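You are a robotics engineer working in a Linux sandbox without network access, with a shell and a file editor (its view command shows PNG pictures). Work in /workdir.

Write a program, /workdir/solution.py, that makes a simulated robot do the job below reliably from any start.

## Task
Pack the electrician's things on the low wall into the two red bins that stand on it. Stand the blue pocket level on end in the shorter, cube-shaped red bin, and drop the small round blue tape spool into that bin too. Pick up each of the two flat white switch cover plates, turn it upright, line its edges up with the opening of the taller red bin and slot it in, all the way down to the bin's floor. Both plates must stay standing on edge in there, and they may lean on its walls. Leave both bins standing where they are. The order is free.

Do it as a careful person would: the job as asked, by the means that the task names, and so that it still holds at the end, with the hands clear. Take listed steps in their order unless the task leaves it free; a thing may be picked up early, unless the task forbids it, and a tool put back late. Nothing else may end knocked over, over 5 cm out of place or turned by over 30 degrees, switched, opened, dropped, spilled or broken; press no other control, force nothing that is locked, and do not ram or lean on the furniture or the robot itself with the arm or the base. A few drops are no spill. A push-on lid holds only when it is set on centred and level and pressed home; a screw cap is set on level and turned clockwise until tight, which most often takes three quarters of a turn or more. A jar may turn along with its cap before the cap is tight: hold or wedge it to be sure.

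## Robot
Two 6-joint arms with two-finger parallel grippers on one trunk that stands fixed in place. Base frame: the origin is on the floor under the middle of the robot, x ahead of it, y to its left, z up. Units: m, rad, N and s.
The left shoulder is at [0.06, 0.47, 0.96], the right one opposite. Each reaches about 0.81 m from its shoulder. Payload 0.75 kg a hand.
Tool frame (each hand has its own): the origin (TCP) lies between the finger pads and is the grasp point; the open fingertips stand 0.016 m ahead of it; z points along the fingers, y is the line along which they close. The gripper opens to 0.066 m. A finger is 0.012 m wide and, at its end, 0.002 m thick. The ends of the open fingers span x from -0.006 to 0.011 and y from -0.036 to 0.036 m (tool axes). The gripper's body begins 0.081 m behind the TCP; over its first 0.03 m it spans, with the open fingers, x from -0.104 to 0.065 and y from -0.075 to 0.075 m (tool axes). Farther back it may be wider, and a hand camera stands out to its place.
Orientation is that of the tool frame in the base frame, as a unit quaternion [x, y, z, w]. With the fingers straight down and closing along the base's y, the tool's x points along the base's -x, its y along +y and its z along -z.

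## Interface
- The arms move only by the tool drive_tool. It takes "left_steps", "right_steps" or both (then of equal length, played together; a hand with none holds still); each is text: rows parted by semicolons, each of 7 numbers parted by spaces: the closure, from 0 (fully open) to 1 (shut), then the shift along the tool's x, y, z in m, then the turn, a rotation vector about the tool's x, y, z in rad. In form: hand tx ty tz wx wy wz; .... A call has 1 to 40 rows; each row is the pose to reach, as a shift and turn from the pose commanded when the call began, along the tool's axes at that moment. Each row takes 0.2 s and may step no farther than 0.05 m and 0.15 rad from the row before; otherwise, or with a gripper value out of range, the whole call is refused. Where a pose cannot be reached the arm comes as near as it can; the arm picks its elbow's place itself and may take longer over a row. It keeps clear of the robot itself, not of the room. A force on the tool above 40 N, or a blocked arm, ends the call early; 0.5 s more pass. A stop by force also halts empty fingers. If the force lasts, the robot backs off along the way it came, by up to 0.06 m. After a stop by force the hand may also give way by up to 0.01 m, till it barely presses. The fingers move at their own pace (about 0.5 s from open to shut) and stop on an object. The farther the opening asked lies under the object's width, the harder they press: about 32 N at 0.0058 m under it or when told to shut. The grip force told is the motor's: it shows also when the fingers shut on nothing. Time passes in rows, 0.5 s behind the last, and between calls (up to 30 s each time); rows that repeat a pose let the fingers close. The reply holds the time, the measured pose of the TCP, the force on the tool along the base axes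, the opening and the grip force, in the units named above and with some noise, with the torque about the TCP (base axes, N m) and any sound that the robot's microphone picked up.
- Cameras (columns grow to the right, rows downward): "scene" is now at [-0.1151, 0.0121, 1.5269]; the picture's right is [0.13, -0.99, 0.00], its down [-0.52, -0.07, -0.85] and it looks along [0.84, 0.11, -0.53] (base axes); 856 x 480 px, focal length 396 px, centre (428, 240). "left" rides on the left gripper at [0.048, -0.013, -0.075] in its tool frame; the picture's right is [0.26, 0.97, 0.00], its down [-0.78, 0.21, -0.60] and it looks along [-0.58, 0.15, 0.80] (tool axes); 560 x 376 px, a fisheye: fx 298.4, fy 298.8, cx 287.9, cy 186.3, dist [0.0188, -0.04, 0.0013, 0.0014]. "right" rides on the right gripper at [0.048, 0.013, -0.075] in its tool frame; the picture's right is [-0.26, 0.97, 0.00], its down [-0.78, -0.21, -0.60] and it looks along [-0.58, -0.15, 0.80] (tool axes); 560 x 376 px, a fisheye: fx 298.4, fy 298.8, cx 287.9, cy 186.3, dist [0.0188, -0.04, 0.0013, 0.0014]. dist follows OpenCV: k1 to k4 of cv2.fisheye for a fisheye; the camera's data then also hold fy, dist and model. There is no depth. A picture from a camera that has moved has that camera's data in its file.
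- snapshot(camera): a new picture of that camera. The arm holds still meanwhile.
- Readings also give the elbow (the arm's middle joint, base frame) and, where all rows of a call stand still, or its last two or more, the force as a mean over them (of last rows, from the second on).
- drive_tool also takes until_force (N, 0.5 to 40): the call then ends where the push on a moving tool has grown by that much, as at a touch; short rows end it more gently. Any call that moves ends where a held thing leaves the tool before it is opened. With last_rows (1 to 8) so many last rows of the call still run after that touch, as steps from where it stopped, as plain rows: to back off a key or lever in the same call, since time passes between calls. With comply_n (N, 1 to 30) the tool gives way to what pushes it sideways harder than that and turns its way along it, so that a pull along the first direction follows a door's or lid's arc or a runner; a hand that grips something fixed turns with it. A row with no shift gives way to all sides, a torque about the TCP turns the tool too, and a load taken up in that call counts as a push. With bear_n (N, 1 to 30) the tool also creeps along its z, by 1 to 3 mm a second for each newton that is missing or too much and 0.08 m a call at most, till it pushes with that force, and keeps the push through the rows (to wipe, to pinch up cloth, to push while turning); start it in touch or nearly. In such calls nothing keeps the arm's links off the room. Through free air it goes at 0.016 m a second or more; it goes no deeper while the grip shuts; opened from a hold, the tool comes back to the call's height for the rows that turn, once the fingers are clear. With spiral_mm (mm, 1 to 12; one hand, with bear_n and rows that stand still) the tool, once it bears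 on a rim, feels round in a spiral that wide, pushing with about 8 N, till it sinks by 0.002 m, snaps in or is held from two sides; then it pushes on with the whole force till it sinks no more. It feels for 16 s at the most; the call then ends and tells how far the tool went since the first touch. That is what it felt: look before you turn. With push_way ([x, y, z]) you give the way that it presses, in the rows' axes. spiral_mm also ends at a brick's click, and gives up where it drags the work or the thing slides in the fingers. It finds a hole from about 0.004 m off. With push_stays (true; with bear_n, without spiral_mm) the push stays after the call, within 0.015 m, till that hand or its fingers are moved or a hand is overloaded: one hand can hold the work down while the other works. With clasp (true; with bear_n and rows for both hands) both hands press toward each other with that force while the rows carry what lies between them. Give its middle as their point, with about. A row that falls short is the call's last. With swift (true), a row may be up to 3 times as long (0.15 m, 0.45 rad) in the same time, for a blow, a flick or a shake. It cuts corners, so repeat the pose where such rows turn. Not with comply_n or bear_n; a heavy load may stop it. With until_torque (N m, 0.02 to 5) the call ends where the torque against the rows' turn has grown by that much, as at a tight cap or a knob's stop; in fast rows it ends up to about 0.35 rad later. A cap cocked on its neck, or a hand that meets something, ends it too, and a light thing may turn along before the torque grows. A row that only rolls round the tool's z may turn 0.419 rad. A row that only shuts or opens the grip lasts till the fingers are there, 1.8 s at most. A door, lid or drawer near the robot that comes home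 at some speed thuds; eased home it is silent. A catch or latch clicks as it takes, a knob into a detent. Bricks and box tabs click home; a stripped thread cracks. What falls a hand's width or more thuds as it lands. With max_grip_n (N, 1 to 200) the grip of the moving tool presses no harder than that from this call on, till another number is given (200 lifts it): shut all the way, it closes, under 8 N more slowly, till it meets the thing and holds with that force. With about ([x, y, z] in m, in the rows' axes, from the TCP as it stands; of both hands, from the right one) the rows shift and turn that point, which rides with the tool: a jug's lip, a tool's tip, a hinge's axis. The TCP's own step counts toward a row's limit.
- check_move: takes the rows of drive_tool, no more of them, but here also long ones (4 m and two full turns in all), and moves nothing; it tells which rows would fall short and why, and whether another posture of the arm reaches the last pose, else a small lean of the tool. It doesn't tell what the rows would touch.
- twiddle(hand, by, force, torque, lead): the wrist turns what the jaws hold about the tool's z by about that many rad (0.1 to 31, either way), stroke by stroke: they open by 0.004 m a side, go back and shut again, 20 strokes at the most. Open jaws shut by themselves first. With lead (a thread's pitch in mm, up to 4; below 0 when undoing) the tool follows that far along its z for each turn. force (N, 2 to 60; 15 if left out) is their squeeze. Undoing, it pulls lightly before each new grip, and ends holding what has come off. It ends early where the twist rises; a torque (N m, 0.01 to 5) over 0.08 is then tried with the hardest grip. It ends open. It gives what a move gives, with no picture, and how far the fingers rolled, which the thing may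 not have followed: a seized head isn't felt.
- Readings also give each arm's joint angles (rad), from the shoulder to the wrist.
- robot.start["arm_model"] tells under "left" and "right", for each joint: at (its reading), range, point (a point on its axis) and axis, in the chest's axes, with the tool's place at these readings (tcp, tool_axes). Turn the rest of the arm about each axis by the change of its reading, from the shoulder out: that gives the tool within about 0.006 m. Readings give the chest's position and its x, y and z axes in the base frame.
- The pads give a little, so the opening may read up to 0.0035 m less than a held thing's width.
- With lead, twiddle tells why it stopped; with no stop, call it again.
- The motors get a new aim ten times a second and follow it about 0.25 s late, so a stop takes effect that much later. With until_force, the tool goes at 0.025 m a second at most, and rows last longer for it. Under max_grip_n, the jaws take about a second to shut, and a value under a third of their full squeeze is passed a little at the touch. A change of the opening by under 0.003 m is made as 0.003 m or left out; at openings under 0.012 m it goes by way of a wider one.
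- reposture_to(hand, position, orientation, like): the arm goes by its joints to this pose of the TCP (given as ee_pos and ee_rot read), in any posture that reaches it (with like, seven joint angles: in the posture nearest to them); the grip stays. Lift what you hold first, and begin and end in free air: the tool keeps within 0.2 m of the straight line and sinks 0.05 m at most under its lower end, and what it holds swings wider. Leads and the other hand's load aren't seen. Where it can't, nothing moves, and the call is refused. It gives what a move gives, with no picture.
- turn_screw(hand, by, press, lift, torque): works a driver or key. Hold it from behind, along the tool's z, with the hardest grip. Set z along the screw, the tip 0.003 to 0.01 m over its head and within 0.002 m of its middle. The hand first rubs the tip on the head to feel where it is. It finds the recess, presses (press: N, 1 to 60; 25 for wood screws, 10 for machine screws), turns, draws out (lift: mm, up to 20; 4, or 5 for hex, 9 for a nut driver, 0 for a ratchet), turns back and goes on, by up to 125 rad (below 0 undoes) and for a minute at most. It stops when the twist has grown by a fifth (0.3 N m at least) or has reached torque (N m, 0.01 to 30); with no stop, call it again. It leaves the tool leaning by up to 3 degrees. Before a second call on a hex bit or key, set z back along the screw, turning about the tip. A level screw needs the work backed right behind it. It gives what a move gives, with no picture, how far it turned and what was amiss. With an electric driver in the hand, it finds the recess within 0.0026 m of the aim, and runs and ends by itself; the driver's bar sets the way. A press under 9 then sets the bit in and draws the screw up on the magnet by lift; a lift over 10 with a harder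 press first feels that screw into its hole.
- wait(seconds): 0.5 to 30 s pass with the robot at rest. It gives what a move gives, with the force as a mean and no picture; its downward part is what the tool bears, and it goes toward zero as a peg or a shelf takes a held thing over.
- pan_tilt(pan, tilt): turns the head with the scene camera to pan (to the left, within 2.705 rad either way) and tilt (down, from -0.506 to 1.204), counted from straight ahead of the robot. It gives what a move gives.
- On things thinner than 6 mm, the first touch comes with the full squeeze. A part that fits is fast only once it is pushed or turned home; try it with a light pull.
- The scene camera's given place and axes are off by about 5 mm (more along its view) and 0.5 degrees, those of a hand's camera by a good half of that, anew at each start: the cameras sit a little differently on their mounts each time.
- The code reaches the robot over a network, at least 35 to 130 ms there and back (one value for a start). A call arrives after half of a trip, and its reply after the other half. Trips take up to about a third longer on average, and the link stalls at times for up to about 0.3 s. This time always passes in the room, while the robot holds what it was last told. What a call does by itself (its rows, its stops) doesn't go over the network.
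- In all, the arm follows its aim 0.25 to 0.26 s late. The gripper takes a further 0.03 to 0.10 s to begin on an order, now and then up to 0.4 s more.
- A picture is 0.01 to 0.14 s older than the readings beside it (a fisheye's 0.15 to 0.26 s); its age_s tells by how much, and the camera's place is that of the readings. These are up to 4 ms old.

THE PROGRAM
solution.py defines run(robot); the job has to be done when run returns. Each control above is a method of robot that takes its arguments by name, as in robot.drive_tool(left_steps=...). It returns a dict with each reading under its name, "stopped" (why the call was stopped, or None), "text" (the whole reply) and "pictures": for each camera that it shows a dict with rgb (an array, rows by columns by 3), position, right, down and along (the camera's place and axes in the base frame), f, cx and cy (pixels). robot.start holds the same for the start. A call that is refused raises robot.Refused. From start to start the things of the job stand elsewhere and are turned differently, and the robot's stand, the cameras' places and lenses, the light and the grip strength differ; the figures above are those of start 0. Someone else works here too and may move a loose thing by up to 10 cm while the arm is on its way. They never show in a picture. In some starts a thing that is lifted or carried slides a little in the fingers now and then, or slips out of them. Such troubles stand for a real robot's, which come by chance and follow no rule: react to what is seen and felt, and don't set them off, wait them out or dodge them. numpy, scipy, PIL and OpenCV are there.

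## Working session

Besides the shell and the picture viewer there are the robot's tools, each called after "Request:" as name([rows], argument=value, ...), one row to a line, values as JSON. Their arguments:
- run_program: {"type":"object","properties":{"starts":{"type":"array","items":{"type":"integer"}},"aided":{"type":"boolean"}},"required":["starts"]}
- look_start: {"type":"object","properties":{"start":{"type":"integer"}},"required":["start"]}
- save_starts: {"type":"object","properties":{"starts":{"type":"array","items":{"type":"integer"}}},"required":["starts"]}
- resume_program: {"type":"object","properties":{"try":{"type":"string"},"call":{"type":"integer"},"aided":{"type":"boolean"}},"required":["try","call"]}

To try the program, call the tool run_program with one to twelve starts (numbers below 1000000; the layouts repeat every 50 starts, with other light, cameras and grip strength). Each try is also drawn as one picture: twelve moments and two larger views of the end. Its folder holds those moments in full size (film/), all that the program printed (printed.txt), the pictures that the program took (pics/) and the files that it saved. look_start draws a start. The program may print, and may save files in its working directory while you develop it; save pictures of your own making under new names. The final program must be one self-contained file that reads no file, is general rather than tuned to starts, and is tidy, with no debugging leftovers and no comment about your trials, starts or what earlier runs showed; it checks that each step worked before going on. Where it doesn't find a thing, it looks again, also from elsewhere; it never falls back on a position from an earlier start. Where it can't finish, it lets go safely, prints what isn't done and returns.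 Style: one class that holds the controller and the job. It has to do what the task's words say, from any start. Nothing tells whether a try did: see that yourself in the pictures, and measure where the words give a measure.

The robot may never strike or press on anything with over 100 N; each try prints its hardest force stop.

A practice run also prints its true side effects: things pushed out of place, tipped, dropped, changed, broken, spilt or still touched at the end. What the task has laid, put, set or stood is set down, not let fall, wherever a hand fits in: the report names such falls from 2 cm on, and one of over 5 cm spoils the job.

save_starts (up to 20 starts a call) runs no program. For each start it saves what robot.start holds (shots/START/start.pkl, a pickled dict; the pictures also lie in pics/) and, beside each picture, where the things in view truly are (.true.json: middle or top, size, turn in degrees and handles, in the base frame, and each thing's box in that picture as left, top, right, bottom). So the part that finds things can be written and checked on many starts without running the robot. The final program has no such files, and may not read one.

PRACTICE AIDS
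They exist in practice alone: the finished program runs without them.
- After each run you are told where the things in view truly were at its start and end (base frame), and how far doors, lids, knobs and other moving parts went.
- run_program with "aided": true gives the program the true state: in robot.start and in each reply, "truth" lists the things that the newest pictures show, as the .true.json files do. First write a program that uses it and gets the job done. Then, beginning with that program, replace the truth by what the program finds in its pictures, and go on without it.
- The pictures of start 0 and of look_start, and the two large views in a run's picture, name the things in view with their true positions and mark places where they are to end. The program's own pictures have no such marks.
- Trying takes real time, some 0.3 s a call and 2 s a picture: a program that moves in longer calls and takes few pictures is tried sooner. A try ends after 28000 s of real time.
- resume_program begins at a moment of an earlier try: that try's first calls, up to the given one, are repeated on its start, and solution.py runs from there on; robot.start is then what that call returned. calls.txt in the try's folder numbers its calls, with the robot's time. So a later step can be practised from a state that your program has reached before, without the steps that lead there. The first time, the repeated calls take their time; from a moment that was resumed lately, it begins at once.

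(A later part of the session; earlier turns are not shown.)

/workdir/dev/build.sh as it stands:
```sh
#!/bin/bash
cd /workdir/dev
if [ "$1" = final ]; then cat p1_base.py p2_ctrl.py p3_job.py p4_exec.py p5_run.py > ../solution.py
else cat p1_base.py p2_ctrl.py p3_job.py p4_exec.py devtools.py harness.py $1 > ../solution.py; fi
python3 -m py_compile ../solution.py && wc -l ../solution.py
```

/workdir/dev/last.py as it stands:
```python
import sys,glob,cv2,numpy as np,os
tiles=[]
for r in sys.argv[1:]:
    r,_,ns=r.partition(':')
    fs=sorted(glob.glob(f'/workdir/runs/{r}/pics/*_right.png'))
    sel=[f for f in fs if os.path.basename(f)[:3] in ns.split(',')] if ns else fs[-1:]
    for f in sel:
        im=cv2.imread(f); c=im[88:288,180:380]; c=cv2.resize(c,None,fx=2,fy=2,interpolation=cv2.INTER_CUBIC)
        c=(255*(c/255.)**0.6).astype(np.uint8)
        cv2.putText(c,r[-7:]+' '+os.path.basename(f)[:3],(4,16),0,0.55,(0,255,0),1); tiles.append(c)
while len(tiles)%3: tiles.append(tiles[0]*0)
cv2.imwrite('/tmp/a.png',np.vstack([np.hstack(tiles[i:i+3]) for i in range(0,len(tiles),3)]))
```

View /tmp/a.png

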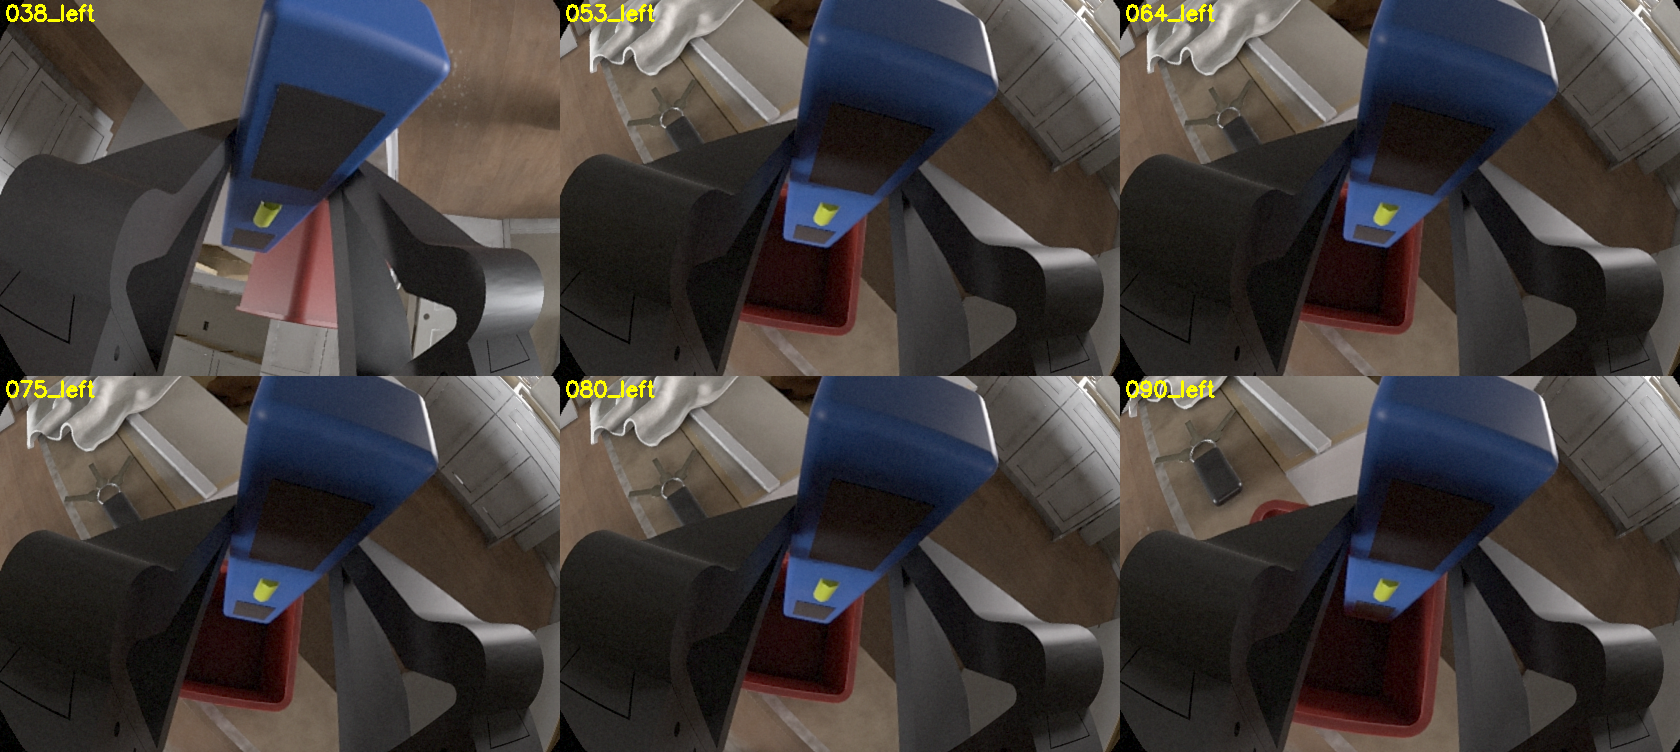

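Request:
run_program(starts=[533,535,536,538,539,541,542,543,545,547])

```text
start 533: the program ran to its end; ended at 398 s after 305 calls; force stops 0; side effects: none; picture: runs/065_start533/film.png
truly, at the start (base frame, m): pocket level middle [0.577, 0.207, 0.883], turned 102.0 degrees; thread tape spool middle [0.548, 0.032, 0.878], turned 159.0 degrees; switch cover plate middle [0.561, -0.27, 0.875], turned 168.0 degrees; switch cover plate middle [0.56, -0.447, 0.875], turned -90.0 degrees; tall parts bin middle [0.567, -0.103, 0.939], turned -124.0 degrees
truly, at the end (base frame, m): pocket level middle [0.592, 0.387, 0.961], turned -39.0 degrees; parts bin top [0.563, 0.408, 0.876], turned 7.0 degrees; thread tape spool middle [0.546, 0.422, 0.882], turned 165.0 degrees; tall parts bin top [0.567, -0.103, 0.876], turned -124.0 degrees; switch cover plate middle [0.571, -0.109, 0.933], turned 146.0 degrees; bottle cap middle [0.575, -0.69, 1.162], turned -90.0 degrees; steel water bottle middle [0.575, -0.69, 0.997], turned -90.0 degrees; shed door key middle [0.531, 0.619, 0.873], turned to -0.0 degrees (shut -22.0, open 22.0); sealed wire nut pack middle [0.564, -0.576, 0.906], turned -100.0 degrees; parts bin middle [0.563, 0.408, 0.919], turned 7.0 degrees; key bunch middle [0.57, 0.557, 0.879], turned -90.0 degrees; side door key middle [0.57, 0.639, 0.873], turned to 0.0 degrees (shut -22.0, open 22.0)
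truly, parts that move: shed door key turns from -22 (shut) to 22 (open) degrees: -0 at the start, -0 to -0 on the way, -0 at the end; side door key turns from -22 (shut) to 22 (open) degrees: 0 at the start, 0 to 0 on the way, 0 at the end; front door key turns from -22 (shut) to 22 (open) degrees: 0 at the start, 0 to 0 on the way, 0 at the end
Setback: the level isn't where it was

start 535: the program ran to its end; ended at 466 s after 343 calls; force stops 0; side effects: none; picture: runs/065_start535/film.png
truly, at the start (base frame, m): pocket level middle [0.558, 0.274, 0.883], turned -59.0 degrees; thread tape spool middle [0.567, 0.032, 0.878], turned -42.0 degrees; switch cover plate middle [0.55, -0.33, 0.875], turned -90.0 degrees; switch cover plate middle [0.56, -0.447, 0.875], turned -90.0 degrees; tall parts bin middle [0.559, -0.163, 0.939], turned -66.0 degrees
truly, at the end (base frame, m): pocket level middle [0.587, 0.397, 0.961], turned -63.0 degrees; parts bin top [0.572, 0.426, 0.876], turned -12.0 degrees; thread tape spool middle [0.573, 0.442, 0.882], turned -53.0 degrees; switch cover plate middle [0.557, -0.166, 0.933], turned 61.0 degrees; tall parts bin top [0.558, -0.162, 0.876], turned -66.0 degrees; switch cover plate middle [0.55, -0.172, 0.933], turned -176.0 degrees; bottle cap middle [0.575, -0.691, 1.162], turned -90.0 degrees; steel water bottle middle [0.575, -0.691, 0.997], turned -90.0 degrees; sealed wire nut pack middle [0.564, -0.576, 0.906], turned -100.0 degrees; shed door key middle [0.531, 0.619, 0.873], turned to -0.0 degrees (shut -22.0, open 22.0); parts bin middle [0.572, 0.426, 0.919], turned -12.0 degrees; key bunch middle [0.57, 0.557, 0.879], turned -90.0 degrees; side door key middle [0.57,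 0.639, 0.873], turned to 0.0 degrees (shut -22.0, open 22.0)
truly, parts that move: shed door key turns from -22 (shut) to 22 (open) degrees: -0 at the start, -0 to -0 on the way, -0 at the end; side door key turns from -22 (shut) to 22 (open) degrees: 0 at the start, 0 to 0 on the way, 0 at the end; front door key turns from -22 (shut) to 22 (open) degrees: 0 at the start, 0 to 0 on the way, 0 at the end

start 536: the program ran to its end; ended at 391 s after 321 calls; force stops 0; side effects: none; picture: runs/065_start536/film.png
truly, at the start (base frame, m): pocket level middle [0.566, 0.264, 0.883], turned -78.0 degrees; thread tape spool middle [0.577, 0.116, 0.878], turned -98.0 degrees; switch cover plate middle [0.574, -0.32, 0.875], turned -166.0 degrees; switch cover plate middle [0.56, -0.447, 0.875], turned -90.0 degrees; bottle cap middle [0.575, -0.69, 1.162], turned -90.0 degrees; sealed wire nut pack middle [0.564, -0.576, 0.906], turned -100.0 degrees; steel water bottle middle [0.575, -0.69, 0.997], turned -90.0 degrees
truly, at the end (base frame, m): pocket level middle [0.607, 0.4, 0.961], turned -40.0 degrees; parts bin top [0.583, 0.425, 0.876], turned 176.0 degrees; thread tape spool middle [0.574, 0.433, 0.882], turned -113.0 degrees; switch cover plate middle [0.573, -0.099, 0.933], turned 111.0 degrees; tall parts bin top [0.579, -0.102, 0.876], turned 27.0 degrees; switch cover plate middle [0.58, -0.108, 0.933], turned 114.0 degrees; bottle cap middle [0.575, -0.69, 1.162], turned -90.0 degrees; steel water bottle middle [0.575, -0.69, 0.997], turned -90.0 degrees; sealed wire nut pack middle [0.564, -0.576, 0.906], turned -100.0 degrees; shed door key middle [0.531, 0.619, 0.873], turned to -0.0 degrees (shut -22.0,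 open 22.0); key bunch middle [0.57, 0.557, 0.879], turned -90.0 degrees; parts bin middle [0.583, 0.425, 0.919], turned 176.0 degrees; side door key middle [0.57, 0.639, 0.873], turned to 0.0 degrees (shut -22.0, open 22.0)
truly, parts that move: shed door key turns from -22 (shut) to 22 (open) degrees: -0 at the start, -0 to -0 on the way, -0 at the end; side door key turns from -22 (shut) to 22 (open) degrees: 0 at the start, 0 to 0 on the way, 0 at the end; front door key turns from -22 (shut) to 22 (open) degrees: 0 at the start, 0 to 0 on the way, 0 at the end

start 538: the program ran to its end; ended at 403 s after 324 calls; force stops 0; side effects: none; picture: runs/065_start538/film.png
truly, at the start (base frame, m): pocket level middle [0.571, 0.252, 0.883], turned -142.0 degrees; thread tape spool middle [0.562, 0.11, 0.878], turned 146.0 degrees; switch cover plate middle [0.566, -0.291, 0.875], turned 13.0 degrees; switch cover plate middle [0.56, -0.447, 0.875], turned -90.0 degrees; tall parts bin middle [0.568, -0.137, 0.939], turned -104.0 degrees
truly, at the end (base frame, m): pocket level middle [0.602, 0.413, 0.961], turned -34.0 degrees; parts bin top [0.57, 0.434, 0.876], turned -171.0 degrees; thread tape spool middle [0.562, 0.441, 0.882], turned 146.0 degrees; switch cover plate middle [0.567, -0.139, 0.933], turned 112.0 degrees; tall parts bin top [0.567, -0.139, 0.876], turned -103.0 degrees; switch cover plate middle [0.556, -0.13, 0.933], turned 173.0 degrees; bottle cap middle [0.575, -0.691, 1.162], turned -90.0 degrees; steel water bottle middle [0.575, -0.691, 0.997], turned -90.0 degrees; shed door key middle [0.531, 0.619, 0.873], turned to -0.0 degrees (shut -22.0, open 22.0); sealed wire nut pack middle [0.564,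 -0.576, 0.906], turned -100.0 degrees; parts bin middle [0.57, 0.434, 0.919], turned -171.0 degrees; key bunch middle [0.57, 0.557, 0.879], turned -90.0 degrees; side door key middle [0.57, 0.639, 0.873], turned to 0.0 degrees (shut -22.0, open 22.0)
truly, parts that move: shed door key turns from -22 (shut) to 22 (open) degrees: -0 at the start, -0 to -0 on the way, -0 at the end; side door key turns from -22 (shut) to 22 (open) degrees: 0 at the start, 0 to 0 on the way, 0 at the end; front door key turns from -22 (shut) to 22 (open) degrees: 0 at the start, 0 to 0 on the way, 0 at the end

start 539: the program ran to its end; ended at 568 s after 454 calls; force stops 7, the hardest at 40 N; side effects: none; picture: runs/065_start539/film.png
truly, at the start (base frame, m): pocket level middle [0.569, 0.185, 0.883], turned 41.0 degrees; thread tape spool middle [0.549, 0.017, 0.878], turned -96.0 degrees; switch cover plate middle [0.55, -0.33, 0.875], turned -90.0 degrees; switch cover plate middle [0.56, -0.447, 0.875], turned -90.0 degrees; tall parts bin middle [0.582, -0.142, 0.939], turned 98.0 degrees
truly, at the end (base frame, m): pocket level middle [0.597, 0.395, 0.961], turned 137.0 degrees; parts bin top [0.57, 0.42, 0.876], turned -90.0 degrees; thread tape spool middle [0.558, 0.431, 0.882], turned -89.0 degrees; switch cover plate middle [0.581, -0.144, 0.933], turned 59.0 degrees; tall parts bin top [0.582, -0.142, 0.876], turned 98.0 degrees; switch cover plate middle [0.571, -0.141, 0.933], turned -169.0 degrees; bottle cap middle [0.575, -0.69, 1.162], turned -90.0 degrees; steel water bottle middle [0.575, -0.69, 0.997], turned -90.0 degrees; shed door key middle [0.531, 0.619, 0.873], turned to -0.0 degrees (shut -22.0, open 22.0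); sealed wire nut pack middle [0.564, -0.576, 0.906], turned -100.0 degrees; key bunch middle [0.57, 0.557, 0.879], turned -90.0 degrees; parts bin middle [0.57, 0.42, 0.919], turned -90.0 degrees; side door key middle [0.57, 0.639, 0.873], turned to 0.0 degrees (shut -22.0, open 22.0); front door key middle [0.609, 0.619, 0.873], turned to 0.0 degrees (shut -22.0, open 22.0)
truly, parts that move: shed door key turns from -22 (shut) to 22 (open) degrees: -0 at the start, -0 to -0 on the way, -0 at the end; side door key turns from -22 (shut) to 22 (open) degrees: 0 at the start, 0 to 0 on the way, 0 at the end; front door key turns from -22 (shut) to 22 (open) degrees: 0 at the start, 0 to 0 on the way, 0 at the end
Setback: the level has shifted
Setback: the level has shifted
Setback: the left arm was stopped: stopped (left hand): the force on the tool passed its limit at 40 N (the readings are from after the stop); the commanded pose is now the measured one
Setback: the left arm was stopped: stopped (left hand): the force on the tool passed its limit at 40 N (the readings are from after the stop); the commanded pose is now the measured one
Setback: the left arm was stopped: stopped (left hand): the force on the tool passed its limit at 40 N (the readings are from after the stop); the commanded pose is now the measured one

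start 541: the program ran to its end; ended at 449 s after 366 calls; force stops 0; side effects: none; picture: runs/065_start541/film.png
truly, at the start (base frame, m): pocket level middle [0.568, 0.206, 0.883], turned -115.0 degrees; thread tape spool middle [0.592, 0.054, 0.878], turned -104.0 degrees; switch cover plate middle [0.55, -0.38, 0.875], turned -90.0 degrees; switch cover plate middle [0.56, -0.497, 0.875], turned -90.0 degrees; tall parts bin middle [0.569, -0.167, 0.939], turned 36.0 degrees
truly, at the end (base frame, m): pocket level middle [0.596, 0.345, 0.961], turned -44.0 degrees; parts bin top [0.57, 0.37, 0.876], turned -90.0 degrees; thread tape spool middle [0.556, 0.383, 0.882], turned -107.0 degrees; switch cover plate middle [0.571, -0.167, 0.933], turned 131.0 degrees; tall parts bin top [0.57, -0.166, 0.876], turned 35.0 degrees; bottle cap middle [0.575, -0.741, 1.162], turned -90.0 degrees; shed door key middle [0.531, 0.569, 0.873], turned to -0.0 degrees (shut -22.0, open 22.0); sealed wire nut pack middle [0.564, -0.626, 0.906], turned -100.0 degrees; steel water bottle middle [0.575, -0.741, 0.997], turned -90.0 degrees; key bunch middle [0.57, 0.507, 0.879], turned -90.0 degrees; side door key middle [0.57, 0.589, 0.873], turned to 0.0 degrees (shut -22.0, open 22.0); parts bin middle [0.57, 0.37, 0.919], turned -90.0 degrees
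truly, parts that move: shed door key turns from -22 (shut) to 22 (open) degrees: -0 at the start, -0 to -0 on the way, -0 at the end; side door key turns from -22 (shut) to 22 (open) degrees: 0 at the start, 0 to 0 on the way, 0 at the end; front door key turns from -22 (shut) to 22 (open) degrees: 0 at the start, 0 to 0 on the way, 0 at the end

start 542: the program ran to its end; ended at 431 s after 329 calls; force stops 0; side effects: none; picture: runs/065_start542/film.png
truly, at the start (base frame, m): pocket level middle [0.571, 0.286, 0.883], turned -57.0 degrees; thread tape spool middle [0.54, 0.003, 0.878], turned 154.0 degrees; switch cover plate middle [0.55, -0.28, 0.875], turned -90.0 degrees; switch cover plate middle [0.56, -0.397, 0.875], turned -90.0 degrees; tall parts bin middle [0.566, -0.119, 0.939], turned -119.0 degrees
truly, at the end (base frame, m): pocket level middle [0.606, 0.437, 0.961], turned 124.0 degrees; parts bin top [0.579, 0.458, 0.876], turned -175.0 degrees; thread tape spool middle [0.569, 0.466, 0.882], turned 166.0 degrees; switch cover plate middle [0.564, -0.114, 0.933], turned 146.0 degrees; tall parts bin top [0.566, -0.12, 0.876], turned -120.0 degrees; switch cover plate middle [0.577, -0.128, 0.933], turned -33.0 degrees; bottle cap middle [0.575, -0.641, 1.162], turned -90.0 degrees; steel water bottle middle [0.575, -0.641, 0.997], turned -90.0 degrees; sealed wire nut pack middle [0.564, -0.526, 0.906], turned -100.0 degrees; shed door key middle [0.531, 0.669, 0.873], turned to -0.0 degrees (shut -22.0, open 22.0); parts bin middle [0.579, 0.458, 0.919], turned -175.0 degrees; key bunch middle [0.57, 0.607, 0.879], turned -90.0 degrees; side door key middle [0.57, 0.689, 0.873], turned to 0.0 degrees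 (shut -22.0, open 22.0)
truly, parts that move: shed door key turns from -22 (shut) to 22 (open) degrees: -0 at the start, -0 to -0 on the way, -0 at the end; side door key turns from -22 (shut) to 22 (open) degrees: 0 at the start, 0 to 0 on the way, 0 at the end; front door key turns from -22 (shut) to 22 (open) degrees: 0 at the start, 0 to 0 on the way, 0 at the end

start 543: the program ran to its end; ended at 398 s after 315 calls; force stops 0; side effects: none; picture: runs/065_start543/film.png
truly, at the start (base frame, m): pocket level middle [0.575, 0.212, 0.883], turned 129.0 degrees; thread tape spool middle [0.545, 0.014, 0.878], turned 82.0 degrees; switch cover plate middle [0.559, -0.277, 0.875], turned -68.0 degrees; switch cover plate middle [0.56, -0.447, 0.875], turned -90.0 degrees; tall parts bin middle [0.567, -0.13, 0.939], turned -124.0 degrees
truly, at the end (base frame, m): pocket level middle [0.595, 0.413, 0.961], turned -20.0 degrees; parts bin top [0.569, 0.438, 0.876], turned 1.0 degrees; thread tape spool middle [0.559, 0.449, 0.882], turned 92.0 degrees; switch cover plate middle [0.564, -0.129, 0.933], turned 126.0 degrees; tall parts bin top [0.567, -0.13, 0.876], turned -124.0 degrees; switch cover plate middle [0.578, -0.139, 0.933], turned 153.0 degrees; bottle cap middle [0.575, -0.691, 1.162], turned -90.0 degrees; steel water bottle middle [0.575, -0.691, 0.997], turned -90.0 degrees; sealed wire nut pack middle [0.564, -0.576, 0.906], turned -100.0 degrees; shed door key middle [0.531, 0.619, 0.873], turned to -0.0 degrees (shut -22.0, open 22.0); parts bin middle [0.569, 0.438, 0.919], turned 1.0 degrees; key bunch middle [0.57, 0.557, 0.879], turned -90.0 degrees; side door key middle [0.57, 0.639, 0.873], turned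 to 0.0 degrees (shut -22.0, open 22.0)
truly, parts that move: shed door key turns from -22 (shut) to 22 (open) degrees: -0 at the start, -0 to -0 on the way, -0 at the end; side door key turns from -22 (shut) to 22 (open) degrees: 0 at the start, 0 to 0 on the way, 0 at the end; front door key turns from -22 (shut) to 22 (open) degrees: 0 at the start, 0 to 0 on the way, 0 at the end

start 545: the program ran to its end; ended at 388 s after 320 calls; force stops 0; side effects: none; picture: runs/065_start545/film.png
truly, at the start (base frame, m): pocket level middle [0.541, 0.218, 0.883], turned 78.0 degrees; thread tape spool middle [0.548, 0.02, 0.878], turned 123.0 degrees; switch cover plate middle [0.578, -0.316, 0.875], turned -99.0 degrees; switch cover plate middle [0.56, -0.447, 0.875], turned -90.0 degrees; tall parts bin middle [0.558, -0.139, 0.939], turned 76.0 degrees
truly, at the end (base frame, m): pocket level middle [0.59, 0.463, 0.961], turned 46.0 degrees; parts bin top [0.566, 0.44, 0.876], turned -98.0 degrees; thread tape spool middle [0.559, 0.432, 0.882], turned -149.0 degrees; switch cover plate middle [0.556, -0.135, 0.933], turned -49.0 degrees; switch cover plate middle [0.582, -0.146, 0.932], turned -14.0 degrees; bottle cap middle [0.575, -0.691, 1.162], turned -90.0 degrees; steel water bottle middle [0.575, -0.691, 0.997], turned -90.0 degrees; sealed wire nut pack middle [0.564, -0.576, 0.906], turned -100.0 degrees; shed door key middle [0.531, 0.619, 0.873], turned to -0.0 degrees (shut -22.0, open 22.0); parts bin middle [0.566, 0.44, 0.919], turned -98.0 degrees; key bunch middle [0.57, 0.557, 0.879], turned -90.0 degrees; side door key middle [0.57, 0.639, 0.873], turned to 0.0 degrees (shut -22.0, open 22.0)
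truly, parts that move: shed door key turns from -22 (shut) to 22 (open) degrees: -0 at the start, -0 to -0 on the way, -0 at the end; side door key turns from -22 (shut) to 22 (open) degrees: 0 at the start, 0 to 0 on the way, 0 at the end; front door key turns from -22 (shut) to 22 (open) degrees: 0 at the start, 0 to 0 on the way, 0 at the end

start 547: the program ran to its end; ended at 439 s after 356 calls; force stops 0; side effects: none; picture: runs/065_start547/film.png
truly, at the start (base frame, m): pocket level middle [0.577, 0.201, 0.883], turned -59.0 degrees; thread tape spool middle [0.593, 0.059, 0.878], turned 93.0 degrees; switch cover plate middle [0.564, -0.306, 0.875], turned -96.0 degrees; switch cover plate middle [0.56, -0.447, 0.875], turned -90.0 degrees; tall parts bin middle [0.573, -0.126, 0.939], turned 154.0 degrees; shed door key middle [0.531, 0.619, 0.873], turned to -0.0 degrees (shut -22.0, open 22.0); side door key middle [0.57, 0.639, 0.873], turned to 0.0 degrees (shut -22.0, open 22.0); key bunch middle [0.57, 0.557, 0.879], turned -90.0 degrees
truly, at the end (base frame, m): pocket level middle [0.585, 0.365, 0.961], turned 142.0 degrees; parts bin top [0.562, 0.391, 0.876], turned 174.0 degrees; thread tape spool middle [0.549, 0.406, 0.882], turned 132.0 degrees; switch cover plate middle [0.579, -0.129, 0.933], turned -91.0 degrees; tall parts bin top [0.575, -0.127, 0.876], turned 155.0 degrees; bottle cap middle [0.575, -0.69, 1.162], turned -90.0 degrees; steel water bottle middle [0.575, -0.69, 0.997], turned -90.0 degrees; sealed wire nut pack middle [0.564, -0.576, 0.906], turned -100.0 degrees; shed door key middle [0.531, 0.619, 0.873], turned to -0.0 degrees (shut -22.0, open 22.0); key bunch middle [0.57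, 0.557, 0.879], turned -90.0 degrees; parts bin middle [0.562, 0.391, 0.919], turned 174.0 degrees; side door key middle [0.57, 0.639, 0.873], turned to 0.0 degrees (shut -22.0, open 22.0)
truly, parts that move: shed door key turns from -22 (shut) to 22 (open) degrees: -0 at the start, -0 to -0 on the way, -0 at the end; side door key turns from -22 (shut) to 22 (open) degrees: 0 at the start, 0 to 0 on the way, 0 at the end; front door key turns from -22 (shut) to 22 (open) degrees: 0 at the start, 0 to 0 on the way, 0 at the end
```

```bash
cd /workdir/dev; python3 last.py 065_start533 065_start541 065_start547 065_start545 065_start536 065_start539; cp /tmp/a.png /tmp/b.png; cd ../runs/065_start539; sed -n 1,175p calls.txt | cut -c1-60 | awk '{printf "%s:%s:%s ", $1,$2,substr($4,1,5)} END{print ""}'; ls pics/*.png | sed 's/.*\///; s/.png//' | sed -n 1,60p | tr '\n' ' '
```

```text
1:1.6:repos 2:3.2:repos 3:4.2:wait 4:4.3:snaps 5:6.0:repos 6:7.6:repos 7:8.7:wait 8:8.7:snaps 9:10.0:pan_t 10:11.1:wait 11:11.2:snaps 12:14.9:drive 13:16.5:repos 14:17.6:wait 15:17.7:snaps 16:20.0:repos 17:21.1:wait 18:21.2:snaps 19:23.0:repos 20:24.9:repos 21:26.0:wait 22:26.1:snaps 23:28.1:drive 24:29.2:wait 25:29.3:snaps 26:31.3:drive 27:32.4:wait 28:32.5:snaps 29:34.6:wait 30:36.8:drive 31:38.4:repos 32:39.8:repos 33:40.9:pan_t 34:42.1:wait 35:42.2:snaps 36:43.7:repos 37:45.5:repos 38:47.3:repos 39:48.4:wait 40:48.5:snaps 41:50.6:repos 42:51.8:repos 43:52.9:wait 44:53.0:snaps 45:55.3:drive 46:56.4:wait 47:56.5:snaps 48:58.5:drive 49:59.6:wait 50:59.7:snaps 51:61.8:wait 52:63.8:drive 53:65.3:repos 54:66.8:repos 55:67.9:pan_t 56:69.0:wait 57:69.1:snaps 58:70.6:repos 59:72.4:repos 60:74.2:repos 61:75.3:wait 62:75.4:snaps 63:77.5:repos 64:78.8:repos 65:79.8:wait 66:79.9:snaps 67:81.9:drive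 68:83.0:wait 69:83.1:snaps 70:85.1:drive 71:86.2:wait 72:86.3:snaps 73:88.1:drive 74:89.9:drive 75:91.0:wait 76:91.1:snaps 77:94.7:drive 78:95.5:repos 79:96.4:repos 80:97.2:repos 81:98.7:wait 82:99.8:drive 83:101.0:repos 84:102.6:wait 85:103.8:drive 86:104.9:repos 87:106.5:wait 88:107.7:drive 89:108.8:pan_t 90:109.9:wait 91:110.0:snaps 92:111.4:repos 93:112.4:repos 94:113.4:repos 95:114.3:repos 96:115.4:wait 97:115.5:snaps 98:117.4:drive 99:119.3:drive 100:120.7:drive 101:122.6:drive 102:123.7:wait 103:123.8:snaps 104:125.6:repos 105:127.1:repos 106:128.3:drive 107:130.1:repos 108:131.1:wait 109:131.2:snaps 110:133.7:repos 111:134.8:wait 112:134.9:snaps 113:140.9:repos 114:142.0:wait 115:142.0:snaps 116:143.7:drive 117:144.8:wait 118:144.9:snaps 119:146.7:drive 120:147.8:wait 121:147.9:snaps 122:151.1:drive 123:152.9:drive 124:154.0:wait 125:154.2:snaps 126:156.3:repos 127:157.3:repos 128:158.3:repos 129:159.4:wait 130:159.5:snaps 131:161.2:drive 132:162.3:wait 133:162.3:snaps 134:164.4:drive 135:165.5:wait 136:165.6:snaps 137:169.8:drive 138:171.8:drive 139:172.8:wait 140:173.0:snaps 141:174.9:repos 142:176.0:wait 143:176.1:snaps 144:177.7:drive 145:178.8:wait 146:178.9:snaps 147:180.9:drive 148:182.2:wait 149:182.2:snaps 150:185.7:drive 151:187.7:drive 152:188.8:wait 153:188.9:snaps 154:191.6:repos 155:193.6:repos 156:194.6:wait 157:194.7:snaps 158:196.5:drive 159:197.6:wait 160:197.7:snaps 161:199.6:drive 162:200.7:wait 163:200.8:snaps 164:204.5:drive 165:206.5:drive 166:207.6:wait 167:207.7:snaps 168:209.1:repos 169:210.2:wait 170:210.3:snaps 171:212.0:drive 172:213.1:wait 173:213.2:snaps 174:215.2:drive 175:216.3:wait 
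000_left 000_right 000_scene 004_left 009_right 013_scene 018_left 021_left 026_left 030_left 033_left 042_scene 048_left 053_left 056_left 060_left 069_scene 075_left 080_left 083_left 087_left 092_left 110_scene 116_left 124_left 131_right 134_right 138_right 141_right 144_right 149_right 155_right 158_right 161_right 166_right 169_right 173_right 176_right 181_right 185_right 188_right 192_right 196_right 200_right 203_right 206_right 211_right 220_right 222_scene 225_scene 228_scene 232_scene 239_right 247_right 249_scene 253_right 257_right 274_right 280_right 283_right 
```

View /tmp/b.png

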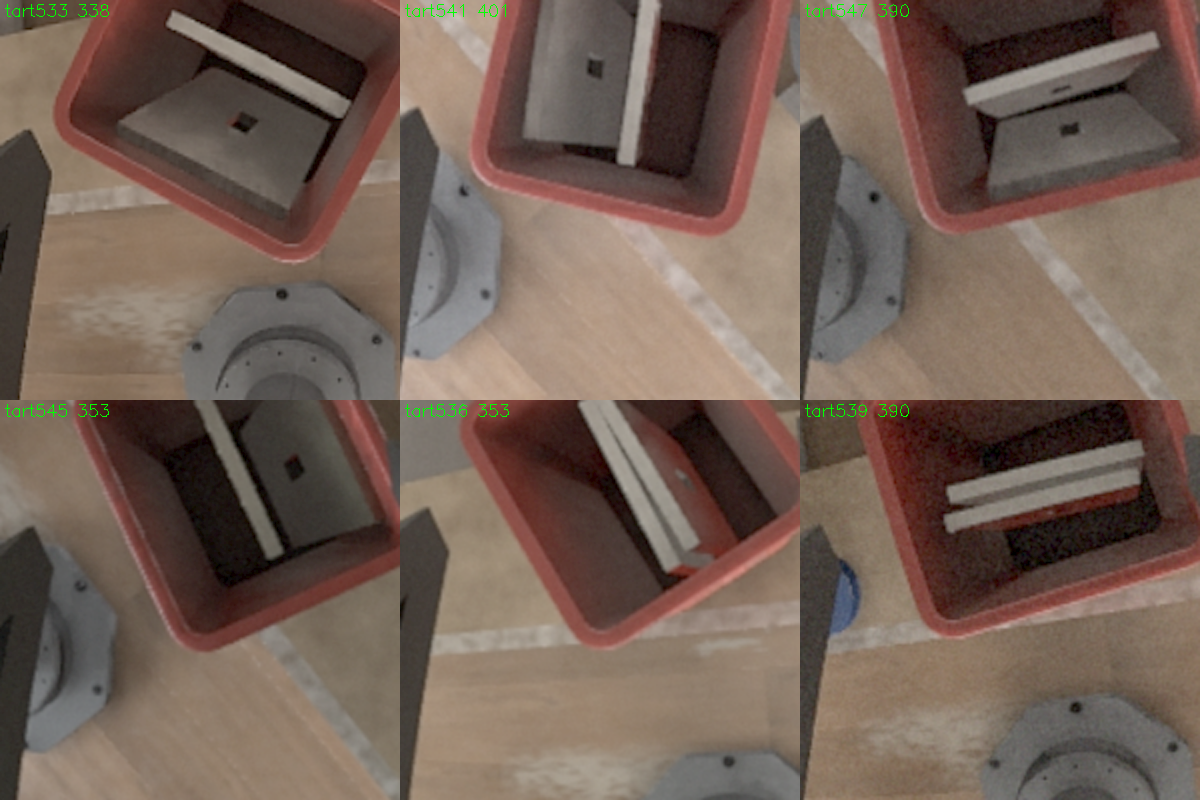

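View /workdir/runs/065_start539/film.png

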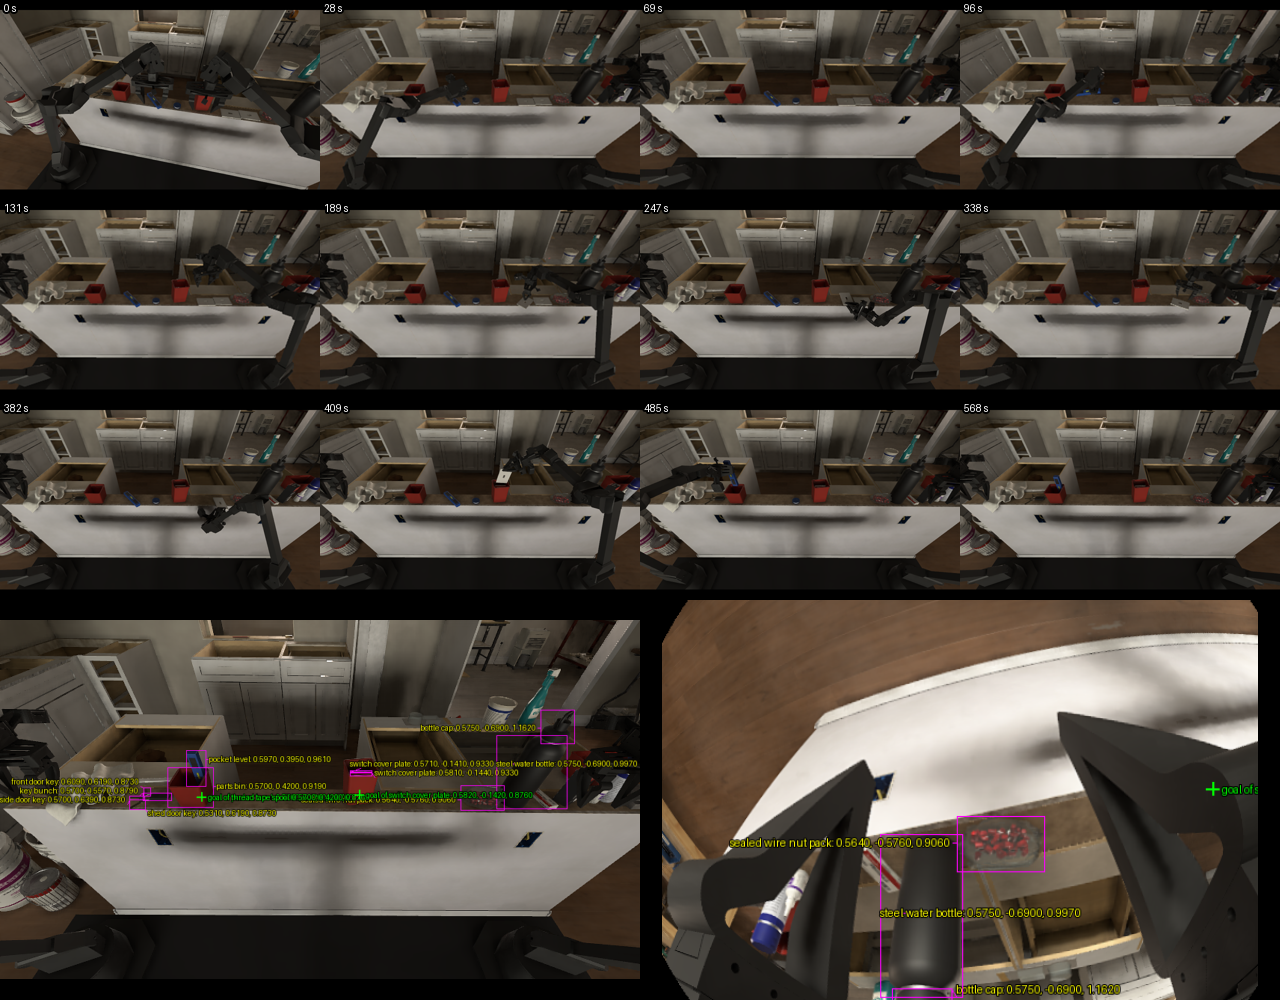

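```bash
cd /workdir/dev; cat x4.py; ./build.sh x4.py
```

```text
def experiment(P): P.work()
2195 ../solution.py
```

Request:
run_program(starts=[539], aided=true)

```text
start 539: the program ran to its end; ended at 496 s after 399 calls; force stops 6, the hardest at 40 N; side effects: none; picture: runs/066_start539/film.png
truly, at the start (base frame, m): pocket level middle [0.569, 0.185, 0.883], turned 41.0 degrees; thread tape spool middle [0.549, 0.017, 0.878], turned -96.0 degrees; switch cover plate middle [0.55, -0.33, 0.875], turned -90.0 degrees; switch cover plate middle [0.56, -0.447, 0.875], turned -90.0 degrees; tall parts bin middle [0.582, -0.142, 0.939], turned 98.0 degrees
truly, at the end (base frame, m): pocket level middle [0.598, 0.395, 0.961], turned 138.0 degrees; parts bin top [0.57, 0.42, 0.876], turned -90.0 degrees; thread tape spool middle [0.559, 0.428, 0.882], turned -105.0 degrees; switch cover plate middle [0.58, -0.147, 0.933], turned 179.0 degrees; tall parts bin top [0.582, -0.145, 0.876], turned 99.0 degrees; bottle cap middle [0.575, -0.69, 1.162], turned -90.0 degrees; steel water bottle middle [0.575, -0.69, 0.997], turned -90.0 degrees; shed door key middle [0.531, 0.619, 0.873], turned to -0.0 degrees (shut -22.0, open 22.0); sealed wire nut pack middle [0.564, -0.576, 0.906], turned -100.0 degrees; parts bin middle [0.57, 0.42, 0.919], turned -90.0 degrees; key bunch middle [0.57, 0.557, 0.879], turned -90.0 degrees; side door key middle [0.57, 0.639, 0.873], turned to 0.0 degrees (shut -22.0, open 22.0)
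truly, parts that move: shed door key turns from -22 (shut) to 22 (open) degrees: -0 at the start, -0 to -0 on the way, -0 at the end; side door key turns from -22 (shut) to 22 (open) degrees: 0 at the start, 0 to 0 on the way, 0 at the end; front door key turns from -22 (shut) to 22 (open) degrees: 0 at the start, 0 to 0 on the way, 0 at the end
Setback: the level has shifted
Setback: the left arm was stopped: stopped (left hand): the force on the tool passed its limit at 40 N (the readings are from after the stop); the commanded pose is now the measured one
Setback: the left arm was stopped: stopped (left hand): the force on the tool passed its limit at 40 N (the readings are from after the stop); the commanded pose is now the measured one
calls 399 pictures 91 real 469 s sim 496.4
```

```bash
cd /workdir/dev; sed -n 1,62p ../runs/066_start539/debug.txt | cut -c1-230; cat harness.py | sed -n 1,200p | cut -c1-200
```

```text
 v03 c11 scene sur 2 wall 0.92/43; tall 0.91/63; cube 0.95/53 (-8,14,0,-0°); leve 0.93/41 (-7,11,-0,-0°); spoo 0.93/24 (-6,10,0,0°); firs 0.91/30 (-9,9,-0,-0°); seco 0.58/39 (-8,9,-0,-1°);
   c12 gap 0.066 -> 0.0659
 v04 c15 left sur 12 wall 1.00/41; cube 0.92/125 (-7,11,0,-0°); leve 0.67/35 (-7,9,-0,0°);
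 v05 c18 left sur 7 cube 0.86/158 (-7,9,0,0°); leve 0.91/65 (-6,8,-0,0°);
  PLAN level 0.5s ('cl 0.0128', array([ 0.82,  0.73,  0.92, -0.57,  1.44,  1.53]), '', '', '')
 v06 c22 left sur 5 wall 0.00/11; cube 0.83/46 (-5,8,0,0°); leve 0.54/126 (-4,7,-0,0°);
 v07 c25 left sur 2 wall 0.00/10; cube 0.76/46 (-5,9,0,0°); leve 0.59/117 (-5,7,-0,-0°);
   RECONSIDER v8 level 0.74/0.34/108 True moved 5 mm 0°
 v08 c28 left sur 2 wall 0.00/6; cube 0.82/46 (-5,9,0,0°); leve 0.80/113 (0,11,-0,-0°);
Setback: the level has shifted
 v09 c35 scene sur 1 wall 0.92/43; tall 0.92/63; cube 0.96/52 (-5,9,0,-0°); leve 0.42/41 (-0,10,-0,-0°); spoo 0.90/24 (-3,7,0,0°); firs 0.91/30 (-6,6,-0,-0°); seco 0.58/39 (-5,6,-0,-1°);
 v10 c40 left sur 2 cube 0.97/23 (-5,8,0,0°); leve 0.96/100 (-3,10,-0,0°); spoo 0.82/35 (-3,7,0,0°);
  PLAN level 0.5s ('cl 0.0128', array([ 0.81,  0.73,  0.92, -0.58,  1.44,  1.52]), '', '', '')
   RECONSIDER v11 level 0.55/0.40/123 True moved 2 mm 0°
 v11 c44 left sur 3 wall 0.00/13; cube 0.80/44 (-5,9,0,0°); leve 0.64/122 (-5,9,-0,1°);
 v12 c47 left sur 2 wall 0.00/10; cube 0.80/49 (-5,9,0,0°); leve 0.51/118 (-5,9,-0,1°);
   RECONSIDER v13 level 0.64/0.29/109 True moved 5 mm 1°
 v13 c50 left sur 2 wall 0.00/6; cube 0.76/50 (-5,9,0,-0°); leve 0.89/112 (-1,11,-0,-0°);
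   c51 gap 0.000 -> 0.0314
 v14 c54 left sur 2 wall 0.00/7; leve 0.94/67 (-0,11,0,1°);
   STOP 55 stopped in row 12 (left hand): the force on the tool passed its limit at 40 N (the readings are from after the stop); the commanded pose is now the measured one
   STOP 56 stopped (left hand): the force on the tool passed its limit at 40 N (the readings are from after the stop); the commanded pose is now the measured one
Setback: the left arm was stopped: stopped (left hand): the force on the tool passed its limit at 40 N (the readings are from after the stop); the commanded pose is now the measured one
   STOP 58 stopped in row 3 (left hand): the force on the tool passed its limit at 40 N (the readings are from after the stop); the commanded pose is now the measured one
   STOP 59 stopped (left hand): the force on the tool passed its limit at 40 N (the readings are from after the stop); the commanded pose is now the measured one
Setback: the left arm was stopped: stopped (left hand): the force on the tool passed its limit at 40 N (the readings are from after the stop); the commanded pose is now the measured one
   STOP 61 stopped in row 4 (left hand): the force on the tool passed its limit at 40 N (the readings are from after the stop); the commanded pose is now the measured one
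 v15 c65 scene sur 1 wall 0.90/35; tall 0.91/63 (-5,7,1,-0°); leve 0.68/4 (-1,10,-0,1°); spoo 0.94/24 (-3,7,0,0°); firs 0.91/30 (-6,5,-0,-0°); seco 0.59/39 (-5,6,-0,-1°);
  PLAN cube bin 0.0s ('cl 0.0175', array([ 0.18, -0.04,  1.79,  2.76, -0.39,  0.37]), '', '', '')
   ROUTE [(570, 212, 998), (571, 242, 1065), (572, 271, 1090), (573, 301, 1105), (574, 330, 1112), (575, 359, 1112), (576, 389, 1104), (577, 418, 1070)]
 v16 c74 left sur 4 cube 0.98/57 (-6,9,0,0°); leve 0.95/71 (-6,9,-2,32°);
 v17 c76 scene sur 2 wall 0.92/44; tall 0.92/63; cube 0.96/39 (-5,9,0,0°); leve 0.88/24 (-4,10,0,-85°); spoo 0.94/24 (-3,7,0,0°); firs 0.92/30 (-5,5,-0,-0°); seco 0.59/39 (-5,6,-0,-1°);
 v18 c80 left sur 1 cube 0.98/51 (-5,9,0,0°); leve 0.93/69 (-5,9,0,-31°);
 v19 c83 left sur 1 cube 0.98/34 (-5,9,0,0°); leve 0.89/62 (-4,10,1,-9°);
   release left at [0.5803 0.4057 0.9966] err [ 1.2 -1.8  5. ] 0.4° F [1.0, -1.0, 4.9] gap 0.0314
   c89 gap 0.052 -> 0.0514
   c91 gap 0.066 -> 0.0659
 v20 c96 left sur 10 cube 0.85/112 (-4,10,0,1°); leve 0.32/52 (-7,13,-0,21°); spoo 0.80/29 (-1,8,0,0°);
   TRUTH v20 [('pocket l', (0.598, 0.395, 0.961), 118.0), ('parts bi', (0.57, 0.42, 0.919), -90.0)]
   LEVEL of 1 match 0.82 worst 0.82 shown 58 lean 0
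  PLAN spool 0.0s ('cl 0.0100', array([ 0.78,  0.7 ,  1.01, -0.05,  0.88, -0.03]), '', '', '')
 v21 c101 left sur 34 wall 0.00/19; tall 0.89/78 (-0,8,0,-0°); spoo 0.82/107 (2,7,0,0°);
 v22 c104 left sur 5 wall 0.00/17; tall 0.89/73 (1,7,0,-1°); spoo 0.81/131 (3,6,0,0°);
 v23 c107 left sur 1 wall 0.00/17; tall 0.95/47 (1,7,0,-1°); spoo 0.83/137 (3,6,0,0°);
   c108 gap 0.000 -> 0.0411
   c109 gap 0.000 -> 0.0403
 v24 c112 left sur 1 wall 0.00/15; spoo 0.94/103 (3,6,-0,0°);
   ROUTE [(553, 23, 913), (557, 89, 913), (560, 155, 913), (564, 222, 912), (568, 288, 912)]
  PLAN cube bin 0.7s ('cl 0.0063', array([-0.07,  0.27,  1.44,  0.41,  1.14, -1.14]), '', '', '')
   ROUTE [(568, 288, 912), (508, 288, 1012), (497, 437, 1101), (557, 437, 1001)]
 v25 c121 left sur 17 cube 0.85/58 (-2,7,0,1°); leve 0.80/56 (-1,6,-0,12°); spoo 0.73/106 (-2,6,2,0°);
 v26 c125 left sur 3 wall 0.97/12; cube 0.89/52 (-2,7,1,0°); leve 0.64/68 (-2,7,0,12°); spoo 0.69/105 (-3,7,2,0°);
   release left at [0.5563 0.4368 0.9867] err [-0.2 -1.1  2.9] 0.5° F [4.6, 0.3, 7.5] gap 0.0403
   c127 gap 0.060 -> 0.0603
   c131 gap 0.066 -> 0.0659
 v27 c136 left sur 3 cube 0.94/116 (-2,7,1,0°); leve 0.18/53 (-2,6,0,-10°);
   TRUTH v27 [('pocket l', (0.598, 0.395, 0.961), 138.0), ('thread t', (0.559, 0.428, 0.882), -105.0), ('parts bi', (0.57, 0.42, 0.919), -90.0)]
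   LEVEL of 1 match 0.73 worst 0.67 shown 82 lean 2
   SPOOL blue 0.133
   c140 gap 0.066 -> 0.0659
 v28 c143 right sur 15 wall 0.99/59; tall 0.87/95 (-0,7,1,-1°); firs 0.99/70 (-1,5,-0,-0°); seco 0.99/111 (-1,6,-0,-0°);
 v29 c146 right sur 12 tall 0.80/89 (1,8,1,1°); firs 0.93/62 (-1,4,-0,0°); seco 0.91/111 (-1,6,-0,0°);

VERBOSE=False
import builtins
_LOG=open('debug.txt','w')
def dbg(*a):
    builtins.print(*a,file=_LOG); _LOG.flush()
def print(*a):
    dbg(*a); builtins.print(*a)
class Dev(Packer):
    def __init__(s,robot):
        super().__init__(robot); s.log=[]; s.n=0; s.calls=0; s.truth=None; s.t0=time.time(); s.views=[]
    def order(s,control,**a):
        try: r=super().order(control,**a)
        except s.robot.Refused as e:
            s.calls+=1; dbg('   REFUSED',s.calls,control,str(e)[:200]); raise
        s.calls+=1
        if 'truth' in r and control=='snapshot': s.truth=r['truth']
        if control!='snapshot':
            s.log.append(dict(n=s.calls,control=control,args=a,reply={k:v for k,v in r.items() if k not in('pictures','truth')},
              goal={h:s.arms[h].goal.copy() for h in HANDS},ways={h:s.arms[h].ways.copy() for h in HANDS},trim={h:s.arms[h].trim.copy() for h in HANDS},held={h:bool(s.held(h)) for h in HANDS}))
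            if r.get('stopped'): dbg('   STOP',s.calls,r['stopped'])
            if 'sound' in r.get('text','').lower() or 'thud' in r.get('text',''): dbg('   SOUND',s.calls,[l for l in r['text'].split('\n') if 'sound' in l.lower() or 'thud' in l])
        return r
    def take(s,camera):
        v=super().take(camera); s.n+=1; v.n=s.n; v.truth=s.truth
        s.views.append(dict(n=s.n,view=Record(**{**v.__dict__,'image':v.image.astype(np.float16),'free':v.free.astype(np.float16)}),state=s.state.copy(),cov=s.covariance.copy(),things={k:(None if t.po
            extra={k:dict(packed=t.packed,inside=t.inside,stand=t.stand) for k,t in s.things.items()},reading={k:v for k,v in s.reading.items() if k not in('pictures','truth')}))
        return v
    def fit(s,view,only=None):
        r=super().fit(view,only); s.last=r; return r
    def absorb(s,view):
        super().absorb(view); r=s.last
        cv2.imwrite('v%02d_%s.jpg'%(view.n,view.camera),overlay(s,view,r.report,1.3),[1,88])
        cmp={n:(d,y) for n,d,y,k,t in compare(s,s.true(view))}
        dbg(' v%02d c%d %s sur %.0f'%(view.n,s.calls,view.camera,r.surprise),' '.join('%s %.2f/%d%s;'%(n[:4],q.worst,q.shown,' (%.0f,%.0f,%.0f,%.0f°)'%(*cmp[n][0],cmp[n][1]) if n in cmp else '') for n
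        return view
    def true(s,view):
        return view.truth if isinstance(view.truth,list) else (view.truth or {}).get('things',[]) if view.truth else []
    def peer(s,h,vessel):
        r=super().peer(h,vessel)
        tr=[k for k in s.true(r.view) if 'centre' in k and k['name'] in TRUE_NAME.values() and np.linalg.norm(k['centre'][:2]-vessel.pose[:2,3])<.06]
        dbg('   TRUTH v%d'%r.view.n,[(k['name'][:8],tuple(float(x) for x in np.round(k['centre'],3)),k.get('yaw')) for k in tr])
        s.inside=r
        return r
    def find_slotted(s,inside,plate):
        super().find_slotted(inside,plate); T=plate.inside
        tr=[carried(inverse(s.tall.pose),np.array(k['centre'])-np.array(b['centre'])+s.tall.pose[:3,3]) for k in s.true(inside.view) if 'plate' in k['name'] and k['centre'][2]>.9 for b in s.true(insid
        dbg('   SLOTTED',plate.name,'planned',np.round(np.array(plate.stand)*[1/DEG,1e3]),'est',np.round(T[:3,3]*1e3),'lean %.0f'%(slant_of(T)/DEG),'true',*[np.round(t*1e3) for t in tr])
    def choose(s,v,t,poses,spread):
        r=super().choose(v,t,poses,spread)
        if t.holder and len(poses)>20: dbg('   SHOWN v%d %.2f/%.2f/%d'%(v.n,r.match,r.worst,r.shown))
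        if t.packed: dbg('   LEVEL of %d match %.2f worst %.2f shown %d lean %.0f'%(len(poses),r.match,r.worst,r.shown,math.acos(min(1,abs(r.pose[2,0])))/DEG))
        return r
    def pack_spool(s):
        s.inside=None
        try: super().pack_spool()
        finally:
            if s.inside: dbg('   SPOOL blue %.3f'%s.inside.not_red.mean())
    def follow(s,h,poses,speed=.08):
        super().follow(h,poses,speed)
        if VERBOSE: s.err(h,'c%d'%s.calls)
    def reconsider(s,v,t,m):
        p=t.pose; r=super().reconsider(v,t,m)
        dbg('   RECONSIDER v%d'%v.n,t.name,'%.2f/%.2f/%d'%(m.match,m.worst,m.shown),r,'moved %.0f mm %.0f°'%(apart(p,t.pose)[0]*1e3,apart(p,t.pose)[1]/DEG))
        return r
    def route(s,h,a,b):
        r=super().route(h,a,b)
        if s.held(h): dbg('   ROUTE',[tuple(int(x) for x in carried(s.tool_at(h,q),s.held(h).pose[:3,3])*1e3) for q in [a]+r])
        return r
    def stroke(s,h,p,hold,press):
        a=p.pose; r=super().stroke(h,p,hold,press); dbg('   STROKE press %.0f turned %.0f short %.0f'%(press*1e3,apart(a,p.pose)[1]/DEG,r/DEG)); return r
    def distrust(s,h):
        dbg('   DISTRUST',h); super().distrust(h)
    def release(s,h,g):
        s.err(h,'release'); return super().release(h,g)
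    def set_gap(s,h,g,**o):
        super().set_gap(h,g,**o); dbg('   c%d gap %.3f -> %.4f'%(s.calls,g,s.reading[h+'_finger_gap']))
    def arrive(s,h,mk,*th,**o):
        def m():
            t=time.time(); p=mk(); dbg('  PLAN',th[0].name,'%.1fs'%(time.time()-t),p and ('cl %.4f'%p.clearance,np.round(p.q,2),np.round(np.array(p.stand)*[1/DEG,1e3]) if hasattr(p,'stand') else '','d
        return super().arrive(h,m,*th,**o)
    def err(s,h,tag=''):
        a=s.tool(h); b=s.tool_at(h,s.arms[h].goal)
        dbg('   %s %s at %s err %s %.1f° F %s gap %.4f'%(tag,h,np.round(a[:3,3],4),np.round((a-b)[:3,3]*1e3,1),apart(a,b)[1]/DEG,s.reading[h+'_contact_force'],s.reading[h+'_finger_gap']))
    def dump(s):
        pickle.dump(dict(log=s.log,views=s.views,start={k:v for k,v in s.robot.start.items() if k not in('pictures','truth')}),open('log.pkl','wb'))
        print('calls',s.calls,'pictures',s.n,'real %.0f s'%(time.time()-s.t0),'sim',s.reading['time_s'])
        dbg('offsets',np.round(s.state[18:30]/DEG,1))

def run(robot):
    P=Dev(robot)
    try: experiment(P)
    except Exception: print(traceback.format_exc())
    P.dump()
```

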